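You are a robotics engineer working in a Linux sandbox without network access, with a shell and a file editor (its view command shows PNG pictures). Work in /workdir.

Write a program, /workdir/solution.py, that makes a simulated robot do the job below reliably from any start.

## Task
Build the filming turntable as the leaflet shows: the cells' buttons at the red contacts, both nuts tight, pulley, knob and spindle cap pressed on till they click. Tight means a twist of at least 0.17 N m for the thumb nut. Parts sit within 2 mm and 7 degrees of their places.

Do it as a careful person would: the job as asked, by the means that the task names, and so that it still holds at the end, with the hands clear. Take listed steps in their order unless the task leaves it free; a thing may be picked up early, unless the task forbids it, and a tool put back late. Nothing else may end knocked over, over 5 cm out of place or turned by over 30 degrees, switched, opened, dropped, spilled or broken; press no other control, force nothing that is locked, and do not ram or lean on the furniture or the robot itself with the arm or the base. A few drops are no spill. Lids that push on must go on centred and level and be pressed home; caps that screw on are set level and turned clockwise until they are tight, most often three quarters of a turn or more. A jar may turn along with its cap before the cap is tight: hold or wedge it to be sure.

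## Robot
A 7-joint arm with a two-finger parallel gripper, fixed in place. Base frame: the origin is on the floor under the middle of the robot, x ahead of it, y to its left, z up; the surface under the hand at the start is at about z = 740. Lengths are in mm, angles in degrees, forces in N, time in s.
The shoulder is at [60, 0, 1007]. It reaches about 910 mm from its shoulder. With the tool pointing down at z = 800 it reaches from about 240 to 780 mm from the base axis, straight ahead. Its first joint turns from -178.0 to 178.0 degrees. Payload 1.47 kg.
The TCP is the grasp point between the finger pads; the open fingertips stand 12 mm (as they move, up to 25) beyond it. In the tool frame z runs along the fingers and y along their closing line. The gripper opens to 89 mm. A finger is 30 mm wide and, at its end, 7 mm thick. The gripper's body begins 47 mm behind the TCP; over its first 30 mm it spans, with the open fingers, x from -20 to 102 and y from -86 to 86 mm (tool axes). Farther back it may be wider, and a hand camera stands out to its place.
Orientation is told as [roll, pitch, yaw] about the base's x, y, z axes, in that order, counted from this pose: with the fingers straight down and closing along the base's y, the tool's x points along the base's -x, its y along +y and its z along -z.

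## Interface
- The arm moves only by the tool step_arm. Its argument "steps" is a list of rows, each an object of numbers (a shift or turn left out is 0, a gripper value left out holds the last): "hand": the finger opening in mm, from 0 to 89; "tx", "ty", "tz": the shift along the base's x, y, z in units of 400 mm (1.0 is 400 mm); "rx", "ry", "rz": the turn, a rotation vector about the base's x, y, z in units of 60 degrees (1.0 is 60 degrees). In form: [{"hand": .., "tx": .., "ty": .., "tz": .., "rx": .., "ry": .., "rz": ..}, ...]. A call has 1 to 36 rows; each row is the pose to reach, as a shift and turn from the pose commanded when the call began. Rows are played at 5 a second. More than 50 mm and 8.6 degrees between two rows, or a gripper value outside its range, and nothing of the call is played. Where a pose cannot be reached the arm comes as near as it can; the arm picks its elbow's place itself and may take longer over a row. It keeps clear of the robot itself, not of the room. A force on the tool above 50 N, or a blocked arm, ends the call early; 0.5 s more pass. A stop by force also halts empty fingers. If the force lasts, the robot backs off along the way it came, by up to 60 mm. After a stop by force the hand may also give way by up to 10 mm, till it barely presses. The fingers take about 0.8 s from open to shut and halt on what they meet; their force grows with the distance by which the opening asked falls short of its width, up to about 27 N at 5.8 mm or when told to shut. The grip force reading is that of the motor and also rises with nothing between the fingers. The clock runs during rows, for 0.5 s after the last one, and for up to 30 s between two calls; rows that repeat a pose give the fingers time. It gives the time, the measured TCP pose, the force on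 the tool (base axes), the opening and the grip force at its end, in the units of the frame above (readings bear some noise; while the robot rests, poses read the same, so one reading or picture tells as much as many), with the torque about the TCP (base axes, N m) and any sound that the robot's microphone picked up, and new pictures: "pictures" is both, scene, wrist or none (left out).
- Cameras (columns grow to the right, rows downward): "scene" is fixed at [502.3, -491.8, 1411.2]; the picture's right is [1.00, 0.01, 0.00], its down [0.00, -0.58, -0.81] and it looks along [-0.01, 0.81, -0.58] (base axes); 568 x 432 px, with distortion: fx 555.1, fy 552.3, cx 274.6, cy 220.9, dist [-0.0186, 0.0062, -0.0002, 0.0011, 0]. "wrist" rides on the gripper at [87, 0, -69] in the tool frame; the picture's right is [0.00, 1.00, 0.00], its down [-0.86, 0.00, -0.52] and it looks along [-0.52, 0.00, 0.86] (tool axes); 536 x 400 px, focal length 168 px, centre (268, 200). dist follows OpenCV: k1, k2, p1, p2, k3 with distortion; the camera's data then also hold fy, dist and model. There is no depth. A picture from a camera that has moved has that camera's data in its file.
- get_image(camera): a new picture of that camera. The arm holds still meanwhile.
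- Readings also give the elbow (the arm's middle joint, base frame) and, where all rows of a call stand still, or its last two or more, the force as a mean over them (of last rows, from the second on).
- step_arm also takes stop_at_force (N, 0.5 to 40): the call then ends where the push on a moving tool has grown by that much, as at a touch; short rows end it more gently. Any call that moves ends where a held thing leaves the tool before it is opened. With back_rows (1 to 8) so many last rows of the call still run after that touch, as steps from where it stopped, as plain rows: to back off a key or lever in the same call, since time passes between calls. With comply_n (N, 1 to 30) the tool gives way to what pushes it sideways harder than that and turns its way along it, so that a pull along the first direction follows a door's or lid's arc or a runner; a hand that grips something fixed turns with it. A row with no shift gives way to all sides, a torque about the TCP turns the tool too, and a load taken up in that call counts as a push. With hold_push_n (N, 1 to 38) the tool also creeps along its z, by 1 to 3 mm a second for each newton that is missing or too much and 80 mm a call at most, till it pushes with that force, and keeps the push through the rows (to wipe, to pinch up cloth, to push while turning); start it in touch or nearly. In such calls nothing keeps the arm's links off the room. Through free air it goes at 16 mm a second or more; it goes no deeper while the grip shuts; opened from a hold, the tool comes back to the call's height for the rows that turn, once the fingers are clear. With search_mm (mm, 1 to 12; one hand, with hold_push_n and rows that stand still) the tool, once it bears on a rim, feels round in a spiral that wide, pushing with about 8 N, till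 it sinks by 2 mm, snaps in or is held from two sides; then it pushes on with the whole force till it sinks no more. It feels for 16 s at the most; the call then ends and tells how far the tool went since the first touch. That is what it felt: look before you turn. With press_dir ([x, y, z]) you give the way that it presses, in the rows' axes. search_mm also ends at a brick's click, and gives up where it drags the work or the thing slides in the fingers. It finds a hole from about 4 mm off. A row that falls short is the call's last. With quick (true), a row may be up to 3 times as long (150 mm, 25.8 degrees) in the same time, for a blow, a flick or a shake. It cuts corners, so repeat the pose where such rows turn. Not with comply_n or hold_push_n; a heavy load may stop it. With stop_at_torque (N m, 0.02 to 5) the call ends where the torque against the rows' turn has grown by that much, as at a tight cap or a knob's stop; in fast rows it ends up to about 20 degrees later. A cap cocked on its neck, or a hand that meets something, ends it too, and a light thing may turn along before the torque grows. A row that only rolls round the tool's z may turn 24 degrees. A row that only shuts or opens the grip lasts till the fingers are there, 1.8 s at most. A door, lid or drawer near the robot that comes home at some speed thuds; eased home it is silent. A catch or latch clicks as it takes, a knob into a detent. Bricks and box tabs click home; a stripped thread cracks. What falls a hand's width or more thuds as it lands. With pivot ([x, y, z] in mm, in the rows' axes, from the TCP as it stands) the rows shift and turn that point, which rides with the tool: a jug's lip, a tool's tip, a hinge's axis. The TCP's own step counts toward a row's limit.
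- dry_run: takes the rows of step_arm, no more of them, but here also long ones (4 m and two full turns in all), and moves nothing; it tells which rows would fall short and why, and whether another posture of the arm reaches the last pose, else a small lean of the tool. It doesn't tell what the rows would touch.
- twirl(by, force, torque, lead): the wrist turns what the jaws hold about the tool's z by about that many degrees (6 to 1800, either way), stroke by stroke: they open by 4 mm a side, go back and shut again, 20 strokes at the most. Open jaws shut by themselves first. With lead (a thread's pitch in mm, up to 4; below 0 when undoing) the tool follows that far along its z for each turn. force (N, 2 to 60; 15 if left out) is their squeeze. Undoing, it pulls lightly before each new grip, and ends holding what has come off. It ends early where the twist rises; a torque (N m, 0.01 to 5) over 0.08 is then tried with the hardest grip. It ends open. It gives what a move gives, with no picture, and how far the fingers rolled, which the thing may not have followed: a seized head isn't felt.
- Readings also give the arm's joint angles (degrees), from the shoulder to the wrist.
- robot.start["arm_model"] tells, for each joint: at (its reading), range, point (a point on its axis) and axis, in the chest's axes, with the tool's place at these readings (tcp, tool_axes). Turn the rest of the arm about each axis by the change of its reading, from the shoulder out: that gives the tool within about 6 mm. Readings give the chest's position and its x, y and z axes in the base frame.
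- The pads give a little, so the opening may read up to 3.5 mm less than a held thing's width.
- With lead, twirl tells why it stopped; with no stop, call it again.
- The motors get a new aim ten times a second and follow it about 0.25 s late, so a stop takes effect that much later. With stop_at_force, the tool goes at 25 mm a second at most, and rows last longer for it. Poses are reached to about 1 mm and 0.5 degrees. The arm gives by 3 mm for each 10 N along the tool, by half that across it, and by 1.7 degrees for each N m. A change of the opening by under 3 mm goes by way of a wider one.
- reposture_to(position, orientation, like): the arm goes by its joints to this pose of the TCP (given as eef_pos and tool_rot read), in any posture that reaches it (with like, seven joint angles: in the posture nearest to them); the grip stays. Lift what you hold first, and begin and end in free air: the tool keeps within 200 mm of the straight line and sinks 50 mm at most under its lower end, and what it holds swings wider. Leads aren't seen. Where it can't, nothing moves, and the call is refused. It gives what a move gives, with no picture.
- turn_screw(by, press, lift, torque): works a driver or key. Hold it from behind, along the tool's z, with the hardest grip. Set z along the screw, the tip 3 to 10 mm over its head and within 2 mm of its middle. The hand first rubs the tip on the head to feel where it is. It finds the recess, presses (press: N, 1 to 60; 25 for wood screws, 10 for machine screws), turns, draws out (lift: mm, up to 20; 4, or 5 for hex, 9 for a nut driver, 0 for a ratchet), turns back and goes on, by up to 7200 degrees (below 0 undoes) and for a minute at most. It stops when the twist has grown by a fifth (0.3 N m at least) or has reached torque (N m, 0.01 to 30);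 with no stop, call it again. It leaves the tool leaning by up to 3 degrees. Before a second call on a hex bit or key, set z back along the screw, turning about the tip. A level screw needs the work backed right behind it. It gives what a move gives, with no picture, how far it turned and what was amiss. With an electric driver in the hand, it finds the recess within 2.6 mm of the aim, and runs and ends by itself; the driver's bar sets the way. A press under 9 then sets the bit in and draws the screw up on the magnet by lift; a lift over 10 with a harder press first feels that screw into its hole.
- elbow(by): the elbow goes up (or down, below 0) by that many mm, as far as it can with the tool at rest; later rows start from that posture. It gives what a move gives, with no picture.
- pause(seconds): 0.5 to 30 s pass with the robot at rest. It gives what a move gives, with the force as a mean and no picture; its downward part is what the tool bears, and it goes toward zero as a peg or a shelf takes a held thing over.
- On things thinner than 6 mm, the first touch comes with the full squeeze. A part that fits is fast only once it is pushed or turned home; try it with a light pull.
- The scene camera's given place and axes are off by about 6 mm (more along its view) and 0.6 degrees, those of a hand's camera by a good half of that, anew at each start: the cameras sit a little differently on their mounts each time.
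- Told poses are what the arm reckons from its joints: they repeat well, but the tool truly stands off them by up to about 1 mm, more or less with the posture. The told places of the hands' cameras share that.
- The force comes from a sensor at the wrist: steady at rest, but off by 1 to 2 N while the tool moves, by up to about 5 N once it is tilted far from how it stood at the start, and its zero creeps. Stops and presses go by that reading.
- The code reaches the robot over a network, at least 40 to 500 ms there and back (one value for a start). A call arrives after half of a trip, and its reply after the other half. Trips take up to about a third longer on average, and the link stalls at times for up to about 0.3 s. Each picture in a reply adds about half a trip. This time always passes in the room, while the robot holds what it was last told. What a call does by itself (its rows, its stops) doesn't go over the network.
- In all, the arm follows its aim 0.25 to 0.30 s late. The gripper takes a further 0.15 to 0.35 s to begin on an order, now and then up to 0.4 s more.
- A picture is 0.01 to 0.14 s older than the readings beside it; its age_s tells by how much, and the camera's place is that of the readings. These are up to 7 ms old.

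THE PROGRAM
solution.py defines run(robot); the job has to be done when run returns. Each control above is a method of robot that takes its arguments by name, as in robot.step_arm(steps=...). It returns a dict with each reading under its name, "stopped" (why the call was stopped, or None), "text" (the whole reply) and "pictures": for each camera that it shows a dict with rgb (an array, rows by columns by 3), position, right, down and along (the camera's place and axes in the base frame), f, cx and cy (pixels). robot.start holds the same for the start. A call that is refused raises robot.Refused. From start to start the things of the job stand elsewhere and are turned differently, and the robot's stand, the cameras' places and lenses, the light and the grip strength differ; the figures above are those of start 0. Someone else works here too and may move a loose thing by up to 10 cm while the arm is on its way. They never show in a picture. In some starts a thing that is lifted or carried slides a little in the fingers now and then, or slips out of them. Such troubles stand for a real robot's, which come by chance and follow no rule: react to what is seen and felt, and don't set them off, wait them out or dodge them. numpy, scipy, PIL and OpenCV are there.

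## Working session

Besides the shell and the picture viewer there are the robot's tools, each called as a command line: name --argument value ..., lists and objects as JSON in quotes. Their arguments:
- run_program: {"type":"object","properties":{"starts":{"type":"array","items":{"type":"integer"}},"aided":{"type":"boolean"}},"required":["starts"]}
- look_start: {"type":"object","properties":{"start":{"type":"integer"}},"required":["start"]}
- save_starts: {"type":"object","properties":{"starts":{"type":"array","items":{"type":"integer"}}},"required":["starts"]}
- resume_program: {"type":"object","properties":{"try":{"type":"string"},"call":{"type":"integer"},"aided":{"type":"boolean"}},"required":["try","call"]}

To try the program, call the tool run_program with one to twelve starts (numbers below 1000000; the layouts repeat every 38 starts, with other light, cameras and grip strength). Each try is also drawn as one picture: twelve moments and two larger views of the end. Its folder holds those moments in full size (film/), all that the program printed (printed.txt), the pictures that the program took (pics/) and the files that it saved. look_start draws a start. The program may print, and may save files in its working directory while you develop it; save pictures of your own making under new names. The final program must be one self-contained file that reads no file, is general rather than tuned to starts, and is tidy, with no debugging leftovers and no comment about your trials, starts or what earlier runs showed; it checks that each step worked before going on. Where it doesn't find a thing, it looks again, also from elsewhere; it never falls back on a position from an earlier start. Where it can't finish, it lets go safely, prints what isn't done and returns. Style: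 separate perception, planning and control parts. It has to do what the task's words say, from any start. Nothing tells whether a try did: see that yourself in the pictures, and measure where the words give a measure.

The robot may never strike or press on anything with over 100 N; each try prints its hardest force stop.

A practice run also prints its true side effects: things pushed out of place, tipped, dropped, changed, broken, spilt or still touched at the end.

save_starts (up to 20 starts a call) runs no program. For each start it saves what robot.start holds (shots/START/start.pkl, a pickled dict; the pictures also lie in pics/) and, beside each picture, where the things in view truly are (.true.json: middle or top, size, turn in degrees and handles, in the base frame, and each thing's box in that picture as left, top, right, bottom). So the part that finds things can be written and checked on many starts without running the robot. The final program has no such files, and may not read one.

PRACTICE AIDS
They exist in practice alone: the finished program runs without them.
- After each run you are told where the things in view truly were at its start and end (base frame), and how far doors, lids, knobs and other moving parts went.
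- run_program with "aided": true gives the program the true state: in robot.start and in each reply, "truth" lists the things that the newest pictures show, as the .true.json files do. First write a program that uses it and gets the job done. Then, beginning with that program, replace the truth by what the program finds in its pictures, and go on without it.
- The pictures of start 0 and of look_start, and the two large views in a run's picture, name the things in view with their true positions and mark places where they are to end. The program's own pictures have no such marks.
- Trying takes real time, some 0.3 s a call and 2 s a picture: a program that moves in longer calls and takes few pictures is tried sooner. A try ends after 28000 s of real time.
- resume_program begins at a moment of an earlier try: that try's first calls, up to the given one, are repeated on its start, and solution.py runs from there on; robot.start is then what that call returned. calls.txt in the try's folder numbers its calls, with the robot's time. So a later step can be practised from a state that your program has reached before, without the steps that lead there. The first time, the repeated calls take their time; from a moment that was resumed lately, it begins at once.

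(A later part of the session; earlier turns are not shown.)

run_program --starts '[5021,7413,12007,23456,31415,48210,60606,77123,80808,91827,100003,271828]'

```text
start 5021: the program ran to its end; ended at 1235 s after 405 calls; force stops 0; side effects: none; picture: runs/034_start5021/film.png
truly, at the start (base frame, mm): turntable base middle [473.0, 559.0, 773.0], turned -52.0 degrees; small motor middle [327.0, 406.0, 752.0], turned -9.0 degrees; idler wheel middle [171.0, 568.0, 747.0], turned 9.0 degrees; thrust bearing middle [439.0, 405.0, 744.0], turned -13.0 degrees; drive wheel middle [162.0, 671.0, 748.0], turned -5.0 degrees; steel ball middle [602.0, 214.0, 748.0], turned 146.0 degrees; steel ball middle [424.0, 333.0, 748.0], turned 22.0 degrees; steel ball middle [556.0, 258.0, 748.0], turned -91.0 degrees; steel ball middle [574.0, 143.0, 748.0], turned -70.0 degrees; cell cover middle [702.0, 411.0, 759.0], turned -44.0 degrees; control board middle [756.0, 283.0, 751.0], turned -132.0 degrees; turntable platter middle [292.0, 734.0, 747.0], turned -53.0 degrees; walnut riser middle [268.0, 556.0, 757.0], turned 132.0 degrees; drive pulley middle [318.0, 505.0, 746.0], turned 81.0 degrees; teal cell middle [596.0, 363.0, 757.0], turned -44.0 degrees; teal cell middle [656.0, 304.0, 757.0], turned -44.0 degrees
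truly, at the end (base frame, mm): turntable base middle [473.0, 559.0, 773.0], turned -52.0 degrees; small motor middle [479.0, 550.0, 762.0], turned 128.0 degrees; cell cover middle [546.0, 522.0, 777.0], turned 128.0 degrees; control board middle [493.0, 472.0, 769.0], turned -52.0 degrees; turntable platter middle [440.0, 601.0, 791.0], turned -75.0 degrees; walnut riser middle [440.0, 602.0, 806.0], turned 110.0 degrees; drive pulley middle [479.0, 550.0, 773.0], turned 149.0 degrees; teal cell middle [534.0, 513.0, 763.0], turned -52.0 degrees; thumb nut middle [518.0, 556.0, 785.0], turned -36.0 degrees; thumb nut middle [573.0, 487.0, 785.0], turned -72.0 degrees; speed knob middle [493.0, 472.0, 779.0], turned 41.0 degrees; turntable leaflet middle [630.0, 702.0, 873.0], turned -43.0 degrees; parts rest middle [654.0, 362.0, 748.0], turned -44.0 degrees
All parts of the turntable are fitted.

start 7413: the program ran to its end; ended at 806 s after 234 calls; force stops 0; side effects: tt nut1 on the floor; picture: runs/034_start7413/film.png
truly, at the start (base frame, mm): turntable base middle [435.0, 529.0, 773.0], turned -45.0 degrees; small motor middle [231.0, 564.0, 752.0], turned -71.0 degrees; idler wheel middle [101.0, 757.0, 747.0], turned 66.0 degrees; thrust bearing middle [328.0, 360.0, 744.0], turned 129.0 degrees; drive wheel middle [154.0, 612.0, 748.0], turned -98.0 degrees; steel ball middle [233.0, 436.0, 748.0], turned 92.0 degrees; steel ball middle [303.0, 494.0, 748.0], turned -47.0 degrees; steel ball middle [723.0, 375.0, 748.0], turned -81.0 degrees; steel ball middle [576.0, 177.0, 748.0], turned -103.0 degrees; cell cover middle [632.0, 391.0, 759.0], turned -45.0 degrees; control board middle [390.0, 334.0, 751.0], turned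 -144.0 degrees; turntable platter middle [231.0, 726.0, 747.0], turned -41.0 degrees; walnut riser middle [59.0, 680.0, 757.0], turned -45.0 degrees; drive pulley middle [316.0, 449.0, 746.0], turned 74.0 degrees; teal cell middle [525.0, 344.0, 757.0], turned -45.0 degrees; teal cell middle [585.0, 285.0, 757.0], turned -45.0 degrees
truly, at the end (base frame, mm): turntable base middle [434.0, 528.0, 773.0], turned -46.0 degrees; small motor middle [231.0, 564.0, 752.0], turned -71.0 degrees; thrust bearing middle [328.0, 360.0, 744.0], turned 129.0 degrees; steel ball middle [233.0, 436.0, 748.0], turned 92.0 degrees; steel ball middle [303.0, 494.0, 748.0], turned -47.0 degrees; steel ball middle [723.0, 375.0, 748.0], turned -81.0 degrees; steel ball middle [576.0, 177.0, 748.0], turned -103.0 degrees; cell cover middle [510.0, 500.0, 777.0], turned 134.0 degrees; control board middle [390.0, 334.0, 751.0], turned -143.0 degrees; drive pulley middle [316.0, 449.0, 746.0], turned 74.0 degrees; teal cell middle [521.0, 510.0, 763.0], turned -45.0 degrees; speed knob middle [382.0, 414.0, 748.0], turned 17.0 degrees; spindle cap middle [280.0, 463.0, 746.0], turned -36.0 degrees; boxed torch middle [796.0, 201.0, 753.0], turned 47.0 degrees; brown prize box left front ear middle [885.0, 115.0, 741.0], turned to -0.0 degrees (shut 90.0, open 0.0); boxed bit set middle [711.0, 124.0, 750.0], turned 42.0 degrees
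truly, parts that move: brown prize box left front ear turns from 90 (shut) to 0 (open) degrees: -0 at the start, -0 to -0 on the way, -0 at the end
Trying again: the arm was stopped in row 15: the held thing left the tool; the commanded pose is now the measured one
Trying again: the thumb nut cannot be taken where it lies
Trying again: the fingers met something above the thumb nut
Trying again: the fingers met something above the thumb nut
Trying again: the fingers met something above the thumb nut
Trying again: the fingers met something above the thumb nut
Trying again: the thumb nut cannot be taken where it lies
Stopped, as the attempts are used up. Not fitted: thumb nut, thrust bearing, control board, motor, knob, pulley, drive wheel, idler wheel, ball, ball, ball, ball, platter, spindle cap, riser

start 12007: the program ran to its end; ended at 1407 s after 437 calls; force stops 0; side effects: none; picture: runs/034_start12007/film.png
truly, at the start (base frame, mm): turntable base middle [527.0, 464.0, 773.0], turned -45.0 degrees; small motor middle [445.0, 315.0, 752.0], turned -153.0 degrees; idler wheel middle [339.0, 322.0, 747.0], turned -110.0 degrees; thrust bearing middle [223.0, 643.0, 744.0], turned -113.0 degrees; drive wheel middle [130.0, 525.0, 748.0], turned 60.0 degrees; steel ball middle [684.0, 56.0, 748.0], turned 41.0 degrees; steel ball middle [531.0, 199.0, 761.0], turned 170.0 degrees; steel ball middle [637.0, 66.0, 748.0], turned 17.0 degrees; steel ball middle [735.0, 225.0, 756.0], turned -41.0 degrees; cell cover middle [724.0, 307.0, 759.0], turned -43.0 degrees; control board middle [765.0, 96.0, 751.0], turned 12.0 degrees; turntable platter middle [311.0, 582.0, 747.0], turned -45.0 degrees; walnut riser middle [225.0,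 484.0, 757.0], turned -57.0 degrees; drive pulley middle [387.0, 343.0, 746.0], turned 160.0 degrees; teal cell middle [620.0, 257.0, 757.0], turned -43.0 degrees; teal cell middle [681.0, 200.0, 757.0], turned -43.0 degrees
truly, at the end (base frame, mm): turntable base middle [528.0, 463.0, 773.0], turned -45.0 degrees; small motor middle [535.0, 456.0, 762.0], turned 135.0 degrees; cell cover middle [604.0, 435.0, 777.0], turned -45.0 degrees; control board middle [558.0, 379.0, 769.0], turned -45.0 degrees; turntable platter middle [490.0, 500.0, 791.0], turned -60.0 degrees; walnut riser middle [490.0, 501.0, 806.0], turned -84.0 degrees; teal cell middle [594.0, 425.0, 763.0], turned -45.0 degrees; thumb nut middle [573.0, 466.0, 785.0], turned -110.0 degrees; thumb nut middle [636.0, 404.0, 785.0], turned -153.0 degrees; speed knob middle [558.0, 379.0, 779.0], turned -7.0 degrees; turntable leaflet middle [660.0, 595.0, 873.0], turned -46.0 degrees; parts rest middle [678.0, 258.0, 748.0], turned -43.0 degrees
All parts of the turntable are fitted.

start 23456: the program ran to its end; ended at 1243 s after 403 calls; force stops 0; side effects: none; picture: runs/034_start23456/film.png
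truly, at the start (base frame, mm): turntable base middle [590.0, -219.0, 773.0], turned -94.0 degrees; small motor middle [474.0, -273.0, 752.0], turned 140.0 degrees; idler wheel middle [459.0, 44.0, 747.0], turned 74.0 degrees; thrust bearing middle [377.0, -371.0, 744.0], turned 1.0 degrees; drive wheel middle [433.0, 111.0, 748.0], turned -10.0 degrees; steel ball middle [457.0, -123.0, 748.0], turned 80.0 degrees; steel ball middle [432.0, -158.0, 748.0], turned 11.0 degrees; steel ball middle [619.0, -567.0, 748.0], turned -26.0 degrees; steel ball middle [421.0, -589.0, 748.0], turned 10.0 degrees; cell cover middle [623.0, -470.0, 759.0], turned -90.0 degrees; control board middle [708.0, -521.0, 751.0], turned 52.0 degrees; turntable platter middle [573.0, 6.0, 747.0], turned -92.0 degrees; walnut riser middle [711.0, 109.0, 757.0], turned 148.0 degrees; drive pulley middle [456.0, -195.0, 746.0], turned -1.0 degrees; teal cell middle [515.0, -428.0, 757.0], turned -90.0 degrees; teal cell middle [515.0, -512.0, 757.0], turned -90.0 degrees
truly, at the end (base frame, mm): turntable base middle [589.0, -219.0, 773.0], turned -94.0 degrees; small motor middle [588.0, -229.0, 762.0], turned 86.0 degrees; cell cover middle [619.0, -294.0, 777.0], turned -94.0 degrees; control board middle [546.0, -297.0, 769.0], turned -93.0 degrees; turntable platter middle [592.0, -166.0, 791.0], turned -110.0 degrees; walnut riser middle [592.0, -167.0, 806.0], turned 114.0 degrees; drive pulley middle [588.0, -229.0, 773.0], turned -65.0 degrees; teal cell middle [604.0, -294.0, 763.0], turned -94.0 degrees; thumb nut middle [622.0, -251.0, 785.0], turned 106.0 degrees; thumb nut middle [616.0, -338.0, 785.0], turned 9.0 degrees; speed knob middle [546.0, -297.0, 779.0],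 turned 84.0 degrees; turntable leaflet middle [798.0, -207.0, 873.0], turned -89.0 degrees; parts rest middle [555.0, -470.0, 748.0], turned -90.0 degrees
All parts of the turntable are fitted.

start 31415: the program ran to its end; ended at 1491 s after 436 calls; force stops 0; side effects: none; picture: runs/034_start31415/film.png
truly, at the start (base frame, mm): turntable base middle [441.0, 401.0, 773.0], turned -46.0 degrees; small motor middle [177.0, 554.0, 752.0], turned -166.0 degrees; idler wheel middle [235.0, 449.0, 747.0], turned -115.0 degrees; thrust bearing middle [129.0, 615.0, 744.0], turned -32.0 degrees; drive wheel middle [155.0, 436.0, 748.0], turned 40.0 degrees; steel ball middle [724.0, 327.0, 748.0], turned -148.0 degrees; steel ball middle [477.0, 145.0, 748.0], turned 25.0 degrees; steel ball middle [559.0, 456.0, 748.0], turned -145.0 degrees; steel ball middle [412.0, 216.0, 748.0], turned -104.0 degrees; cell cover middle [676.0, 283.0, 759.0], turned -43.0 degrees; control board middle [719.0, 167.0, 755.0], turned 143.0 degrees; turntable platter middle [282.0, 616.0, 747.0], turned -133.0 degrees; walnut riser middle [84.0, 523.0, 757.0], turned -97.0 degrees; drive pulley middle [423.0, 155.0, 746.0], turned 24.0 degrees; teal cell middle [572.0, 232.0, 757.0], turned -43.0 degrees; teal cell middle [633.0, 175.0, 757.0], turned -43.0 degrees
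truly, at the end (base frame, mm): turntable base middle [440.0, 400.0, 773.0], turned -47.0 degrees; cell cover middle [516.0, 369.0, 777.0], turned -48.0 degrees; control board middle [466.0, 315.0, 769.0], turned -47.0 degrees; turntable platter middle [404.0, 438.0, 791.0], turned -151.0 degrees; walnut riser middle [404.0, 439.0, 806.0], turned -129.0 degrees; teal cell middle [505.0, 359.0, 763.0], turned -47.0 degrees; thumb nut middle [546.0, 337.0, 785.0], turned -57.0 degrees; thumb nut middle [486.0, 401.0, 785.0], turned -110.0 degrees; speed knob middle [466.0, 315.0, 779.0], turned 159.0 degrees; turntable leaflet middle [604.0, 582.0, 873.0], turned -45.0 degrees; parts rest middle [630.0, 233.0, 748.0], turned -43.0 degrees
Trying again: the arm was stopped in row 14: the held thing left the tool; the commanded pose is now the measured one
Trying again: the fingers did not close on the idler wheel as they should
All parts of the turntable are fitted.

start 48210: the program ran to its end; ended at 1280 s after 376 calls; force stops 0; side effects: none; picture: runs/034_start48210/film.png
truly, at the start (base frame, mm): turntable base middle [569.0, 428.0, 773.0], turned -50.0 degrees; small motor middle [615.0, 102.0, 752.0], turned -171.0 degrees; idler wheel middle [246.0, 538.0, 747.0], turned -44.0 degrees; thrust bearing middle [338.0, 403.0, 744.0], turned -102.0 degrees; drive wheel middle [285.0, 482.0, 748.0], turned 65.0 degrees; steel ball middle [658.0, 58.0, 748.0], turned 154.0 degrees; steel ball middle [712.0, 305.0, 756.0], turned -32.0 degrees; steel ball middle [619.0, 202.0, 748.0], turned 127.0 degrees; steel ball middle [676.0, 160.0, 748.0], turned 1.0 degrees; cell cover middle [808.0, 285.0, 759.0], turned -45.0 degrees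; control board middle [764.0, 58.0, 751.0], turned -128.0 degrees; turntable platter middle [438.0, 710.0, 747.0], turned -3.0 degrees; walnut riser middle [336.0, 565.0, 757.0], turned 6.0 degrees; drive pulley middle [401.0, 340.0, 746.0], turned 69.0 degrees; teal cell middle [702.0, 238.0, 757.0], turned -45.0 degrees; teal cell middle [761.0, 179.0, 757.0], turned -45.0 degrees
truly, at the end (base frame, mm): turntable base middle [567.0, 425.0, 773.0], turned -51.0 degrees; small motor middle [615.0, 102.0, 752.0], turned -171.0 degrees; idler wheel middle [246.0, 538.0, 747.0], turned -44.0 degrees; thrust bearing middle [338.0, 403.0, 744.0], turned -102.0 degrees; drive wheel middle [285.0, 482.0, 748.0], turned 65.0 degrees; steel ball middle [658.0, 58.0, 748.0], turned 154.0 degrees; steel ball middle [712.0, 305.0, 756.0], turned -32.0 degrees; steel ball middle [619.0, 202.0, 748.0], turned 127.0 degrees; steel ball middle [676.0, 160.0, 748.0], turned 1.0 degrees; cell cover middle [640.0, 389.0, 777.0], turned -52.0 degrees; control board middle [764.0, 58.0, 751.0], turned -128.0 degrees; turntable platter middle [438.0, 710.0, 747.0], turned -3.0 degrees; walnut riser middle [336.0, 565.0, 757.0], turned 6.0 degrees; drive pulley middle [401.0, 340.0, 746.0], turned 69.0 degrees; teal cell middle [628.0, 380.0, 763.0], turned -51.0 degrees; thumb nut middle [667.0, 355.0, 785.0], turned 13.0 degrees
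Trying again: the thumb nut does not take its thread
Trying again: the fingers did not close on the thumb nut as they should
Trying again: the arm was stopped in row 4: the held thing left the tool; the commanded pose is now the measured one
Trying again: the thumb nut cannot be taken where it lies
Trying again: the thumb nut is not to be found
Trying again: the thumb nut is no longer where it was
Stopped, as the attempts are used up. Not fitted: thumb nut, thrust bearing, control board, motor, knob, pulley, drive wheel, idler wheel, ball, ball, ball, ball, platter, spindle cap, riser

start 60606: the program ran to its end; ended at 1363 s after 442 calls; force stops 0; side effects: none; picture: runs/034_start60606/film.png
truly, at the start (base frame, mm): turntable base middle [461.0, 501.0, 773.0], turned -40.0 degrees; small motor middle [363.0, 424.0, 752.0], turned -163.0 degrees; idler wheel middle [189.0, 793.0, 747.0], turned -25.0 degrees; thrust bearing middle [196.0, 501.0, 744.0], turned -64.0 degrees; drive wheel middle [135.0, 534.0, 748.0], turned -129.0 degrees; steel ball middle [505.0, 205.0, 761.0], turned -114.0 degrees; steel ball middle [540.0, 115.0, 748.0], turned 99.0 degrees; steel ball middle [440.0, 344.0, 748.0], turned -62.0 degrees; steel ball middle [713.0, 260.0, 748.0], turned -114.0 degrees; cell cover middle [657.0, 355.0, 759.0], turned -45.0 degrees; control board middle [325.0, 345.0, 751.0], turned 105.0 degrees; turntable platter middle [285.0, 671.0, 747.0], turned -162.0 degrees; walnut riser middle [85.0, 609.0, 757.0], turned 96.0 degrees; drive pulley middle [415.0, 393.0, 746.0], turned -179.0 degrees; teal cell middle [551.0, 308.0, 757.0], turned -45.0 degrees; teal cell middle [611.0, 248.0, 757.0], turned -45.0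 degrees
truly, at the end (base frame, mm): turntable base middle [461.0, 500.0, 773.0], turned -40.0 degrees; cell cover middle [540.0, 478.0, 777.0], turned -41.0 degrees; control board middle [498.0, 419.0, 769.0], turned -40.0 degrees; turntable platter middle [421.0, 535.0, 791.0], turned 173.0 degrees; walnut riser middle [422.0, 535.0, 806.0], turned 56.0 degrees; thumb nut middle [573.0, 450.0, 785.0], turned 148.0 degrees; thumb nut middle [506.0, 507.0, 785.0], turned 162.0 degrees; speed knob middle [498.0, 419.0, 779.0], turned -54.0 degrees; turntable leaflet middle [604.0, 653.0, 873.0], turned -45.0 degrees; parts rest middle [610.0, 307.0, 748.0], turned -45.0 degrees
Trying again: the fingers met something above the control board
All parts of the turntable are fitted.

start 77123: the program ran to its end; ended at 1275 s after 437 calls; force stops 0; side effects: none; picture: runs/034_start77123/film.png
truly, at the start (base frame, mm): turntable base middle [449.0, 527.0, 773.0], turned 136.0 degrees; small motor middle [556.0, 588.0, 752.0], turned 0.0 degrees; idler wheel middle [219.0, 592.0, 747.0], turned 61.0 degrees; thrust bearing middle [260.0, 566.0, 744.0], turned -48.0 degrees; drive wheel middle [194.0, 778.0, 748.0], turned 92.0 degrees; steel ball middle [564.0, 148.0, 748.0], turned -52.0 degrees; steel ball middle [697.0, 245.0, 748.0], turned -171.0 degrees; steel ball middle [664.0, 177.0, 748.0], turned -80.0 degrees; steel ball middle [499.0, 293.0, 748.0], turned 41.0 degrees; cell cover middle [702.0, 394.0, 759.0], turned -47.0 degrees; control board middle [588.0, 216.0, 751.0], turned -93.0 degrees; turntable platter middle [315.0, 711.0, 747.0], turned -45.0 degrees; walnut riser middle [135.0, 632.0, 757.0], turned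 171.0 degrees; drive pulley middle [384.0, 424.0, 746.0], turned 165.0 degrees; teal cell middle [594.0, 351.0, 757.0], turned -47.0 degrees; teal cell middle [651.0, 289.0, 757.0], turned -47.0 degrees
truly, at the end (base frame, mm): turntable base middle [448.0, 526.0, 773.0], turned 136.0 degrees; cell cover middle [371.0, 552.0, 777.0], turned 137.0 degrees; control board middle [417.0, 608.0, 769.0], turned 136.0 degrees; turntable platter middle [487.0, 490.0, 791.0], turned -74.0 degrees; walnut riser middle [488.0, 491.0, 806.0], turned 127.0 degrees; teal cell middle [361.0, 541.0, 763.0], turned 137.0 degrees; thumb nut middle [339.0, 582.0, 785.0], turned 91.0 degrees; thumb nut middle [403.0, 522.0, 785.0], turned 105.0 degrees; speed knob middle [417.0, 608.0, 779.0], turned 95.0 degrees; parts rest middle [652.0, 348.0, 748.0], turned -47.0 degrees; turntable leaflet middle [639.0, 689.0, 873.0], turned -45.0 degrees
All parts of the turntable are fitted.

start 80808: the program ran to its end; ended at 1213 s after 393 calls; force stops 0; side effects: none; picture: runs/034_start80808/film.png
truly, at the start (base frame, mm): turntable base middle [495.0, 485.0, 773.0], turned -61.0 degrees; small motor middle [419.0, 355.0, 752.0], turned -115.0 degrees; idler wheel middle [228.0, 491.0, 747.0], turned -73.0 degrees; thrust bearing middle [291.0, 426.0, 744.0], turned -91.0 degrees; drive wheel middle [218.0, 582.0, 748.0], turned 140.0 degrees; steel ball middle [567.0, 175.0, 748.0], turned -79.0 degrees; steel ball middle [642.0, 155.0, 748.0], turned -116.0 degrees; steel ball middle [367.0, 401.0, 748.0], turned 134.0 degrees; steel ball middle [540.0, 205.0, 761.0], turned 138.0 degrees; cell cover middle [736.0, 364.0, 759.0], turned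 -47.0 degrees; control board middle [786.0, 223.0, 751.0], turned 52.0 degrees; turntable platter middle [368.0, 685.0, 747.0], turned -45.0 degrees; walnut riser middle [212.0, 698.0, 757.0], turned 37.0 degrees; drive pulley middle [370.0, 417.0, 746.0], turned -132.0 degrees; teal cell middle [628.0, 321.0, 757.0], turned -47.0 degrees; teal cell middle [685.0, 260.0, 757.0], turned -47.0 degrees
truly, at the end (base frame, mm): turntable base middle [494.0, 484.0, 773.0], turned -61.0 degrees; cell cover middle [560.0, 437.0, 777.0], turned 119.0 degrees; control board middle [499.0, 396.0, 769.0], turned -61.0 degrees; turntable platter middle [469.0, 531.0, 791.0], turned -46.0 degrees; walnut riser middle [469.0, 530.0, 806.0], turned 20.0 degrees; teal cell middle [547.0, 429.0, 763.0], turned -62.0 degrees; thumb nut middle [539.0, 475.0, 785.0], turned 21.0 degrees; thumb nut middle [581.0, 397.0, 785.0], turned 45.0 degrees; speed knob middle [499.0, 396.0, 779.0], turned 144.0 degrees; turntable leaflet middle [675.0, 653.0, 873.0], turned -45.0 degrees; parts rest middle [686.0, 318.0, 748.0], turned -47.0 degrees
All parts of the turntable are fitted.

start 91827: the program ran to its end; ended at 704 s after 191 calls; force stops 0; side effects: none; picture: runs/034_start91827/film.png
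truly, at the start (base frame, mm): turntable base middle [455.0, 519.0, 773.0], turned -40.0 degrees; small motor middle [255.0, 457.0, 752.0], turned 34.0 degrees; idler wheel middle [332.0, 360.0, 747.0], turned -148.0 degrees; thrust bearing middle [308.0, 413.0, 744.0], turned -157.0 degrees; drive wheel middle [203.0, 595.0, 748.0], turned -130.0 degrees; steel ball middle [582.0, 393.0, 756.0], turned 37.0 degrees; steel ball middle [360.0, 391.0, 748.0], turned -54.0 degrees; steel ball middle [490.0, 228.0, 748.0], turned 108.0 degrees; cell cover middle [654.0, 349.0, 759.0], turned -42.0 degrees; control board middle [405.0, 261.0, 751.0], turned 134.0 degrees; turntable platter middle [293.0, 692.0, 747.0], turned -43.0 degrees; walnut riser middle [112.0, 667.0, 757.0], turned -49.0 degrees; drive pulley middle [365.0, 455.0, 746.0], turned -133.0 degrees; teal cell middle [550.0, 296.0, 757.0], turned -42.0 degrees; teal cell middle [612.0, 240.0, 757.0], turned -42.0 degrees; thumb nut middle [409.0, 358.0, 746.0], turned 49.0 degrees
truly, at the end (base frame, mm): turntable base middle [455.0, 518.0, 773.0], turned -41.0 degrees; small motor middle [255.0, 457.0, 752.0], turned 34.0 degrees; idler wheel middle [332.0, 360.0, 747.0], turned -148.0 degrees; thrust bearing middle [308.0, 413.0, 744.0], turned -157.0 degrees; drive wheel middle [203.0, 595.0, 748.0], turned -130.0 degrees; steel ball middle [582.0, 393.0, 756.0], turned 37.0 degrees; steel ball middle [360.0, 391.0, 748.0], turned -54.0 degrees; steel ball middle [733.0, 295.0, 748.0], turned -120.0 degrees; steel ball middle [490.0, 228.0, 748.0], turned 108.0 degrees; cell cover middle [533.0, 496.0, 777.0], turned -41.0 degrees; control board middle [452.0, 331.0, 751.0], turned 141.0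 degrees; turntable platter middle [293.0, 692.0, 747.0], turned -43.0 degrees; walnut riser middle [112.0, 667.0, 757.0], turned -49.0 degrees; drive pulley middle [365.0, 455.0, 746.0], turned -133.0 degrees; teal cell middle [524.0, 485.0, 764.0], turned -41.0 degrees; thumb nut middle [567.0, 467.0, 791.0], turned -46.0 degrees
Trying again: the thumb nut does not take its thread
Trying again: the thumb nut does not go home
Trying again: the fingers met something above the thumb nut
Trying again: the thumb nut seems to have slid far in the fingers
Trying again: the thumb nut does not go home
Trying again: the thumb nut does not go home
Stopped, as the attempts are used up. Not fitted: thumb nut, thumb nut, thrust bearing, control board, motor, knob, pulley, drive wheel, idler wheel, ball, ball, ball, ball, platter, spindle cap, riser

start 100003: the program ran to its end; ended at 1498 s after 463 calls; force stops 0; side effects: none; picture: runs/034_start100003/film.png
truly, at the start (base frame, mm): turntable base middle [552.0, 507.0, 773.0], turned -48.0 degrees; small motor middle [604.0, 325.0, 752.0], turned 175.0 degrees; idler wheel middle [380.0, 478.0, 747.0], turned -150.0 degrees; thrust bearing middle [227.0, 500.0, 744.0], turned -80.0 degrees; drive wheel middle [307.0, 558.0, 748.0], turned -36.0 degrees; steel ball middle [640.0, 108.0, 748.0], turned -137.0 degrees; steel ball middle [531.0, 235.0, 761.0], turned 17.0 degrees; steel ball middle [689.0, 384.0, 748.0], turned 49.0 degrees; steel ball middle [552.0, 179.0, 748.0], turned 113.0 degrees; cell cover middle [773.0, 320.0, 759.0], turned -45.0 degrees; control board middle [757.0, 134.0, 751.0], turned -36.0 degrees; turntable platter middle [379.0, 676.0, 747.0], turned 145.0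 degrees; walnut riser middle [221.0, 623.0, 757.0], turned -10.0 degrees; drive pulley middle [422.0, 438.0, 746.0], turned -153.0 degrees; teal cell middle [667.0, 273.0, 757.0], turned -45.0 degrees; teal cell middle [726.0, 214.0, 757.0], turned -45.0 degrees
truly, at the end (base frame, mm): turntable base middle [552.0, 507.0, 773.0], turned -48.0 degrees; small motor middle [558.0, 500.0, 762.0], turned 131.0 degrees; cell cover middle [627.0, 474.0, 777.0], turned -48.0 degrees; control board middle [577.0, 422.0, 769.0], turned -48.0 degrees; turntable platter middle [517.0, 545.0, 791.0], turned 144.0 degrees; walnut riser middle [517.0, 545.0, 806.0], turned -23.0 degrees; drive pulley middle [558.0, 500.0, 773.0], turned -67.0 degrees; teal cell middle [616.0, 465.0, 763.0], turned -48.0 degrees; thumb nut middle [598.0, 507.0, 785.0], turned 6.0 degrees; thumb nut middle [657.0, 442.0, 785.0], turned 137.0 degrees; speed knob middle [577.0, 422.0, 779.0], turned -156.0 degrees; turntable leaflet middle [713.0, 625.0, 873.0], turned -46.0 degrees; parts rest middle [725.0, 272.0, 748.0], turned -45.0 degrees
Trying again: the idler wheel is no longer where it was
All parts of the turntable are fitted.

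start 271828: the program ran to its end; ended at 1243 s after 407 calls; force stops 0; side effects: none; picture: runs/034_start271828/film.png
truly, at the start (base frame, mm): turntable base middle [489.0, 383.0, 773.0], turned -52.0 degrees; small motor middle [289.0, 335.0, 752.0], turned 158.0 degrees; idler wheel middle [205.0, 637.0, 747.0], turned 128.0 degrees; thrust bearing middle [428.0, 246.0, 744.0], turned 22.0 degrees; drive wheel middle [219.0, 400.0, 748.0], turned 23.0 degrees; steel ball middle [647.0, 35.0, 748.0], turned 69.0 degrees; steel ball middle [351.0, 210.0, 748.0], turned -81.0 degrees; steel ball middle [733.0, 305.0, 748.0], turned 94.0 degrees; steel ball middle [711.0, 80.0, 748.0], turned -111.0 degrees; cell cover middle [702.0, 249.0, 759.0], turned -45.0 degrees; control board middle [592.0, 85.0, 755.0], turned -131.0 degrees; turntable platter middle [327.0, 541.0, 747.0], turned 137.0 degrees; walnut riser middle [140.0, 505.0, 757.0], turned -96.0 degrees; drive pulley middle [346.0, 300.0, 746.0], turned -58.0 degrees; teal cell middle [596.0, 203.0, 757.0], turned -45.0 degrees; teal cell middle [655.0, 143.0, 757.0], turned -45.0 degrees
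truly, at the end (base frame, mm): turntable base middle [488.0, 382.0, 773.0], turned -52.0 degrees; small motor middle [495.0, 374.0, 762.0], turned -52.0 degrees; cell cover middle [560.0, 345.0, 777.0], turned -52.0 degrees; control board middle [507.0, 296.0, 769.0], turned -52.0 degrees; turntable platter middle [456.0, 425.0, 791.0], turned 130.0 degrees; walnut riser middle [456.0, 426.0, 806.0], turned -119.0 degrees; drive pulley middle [495.0, 374.0, 773.0], turned 22.0 degrees; teal cell middle [549.0, 336.0, 763.0], turned -52.0 degrees; thumb nut middle [588.0, 310.0, 785.0], turned -143.0 degrees; thumb nut middle [534.0, 380.0, 785.0], turned 15.0 degrees; speed knob middle [507.0, 296.0, 779.0], turned -120.0 degrees; turntable leaflet middle [591.0, 574.0, 873.0], turned -44.0 degrees; parts rest middle [655.0, 202.0, 748.0], turned -45.0 degrees
Trying again: the arm was stopped in row 9: the held thing left the tool; the commanded pose is now the measured one
All parts of the turntable are fitted.
```

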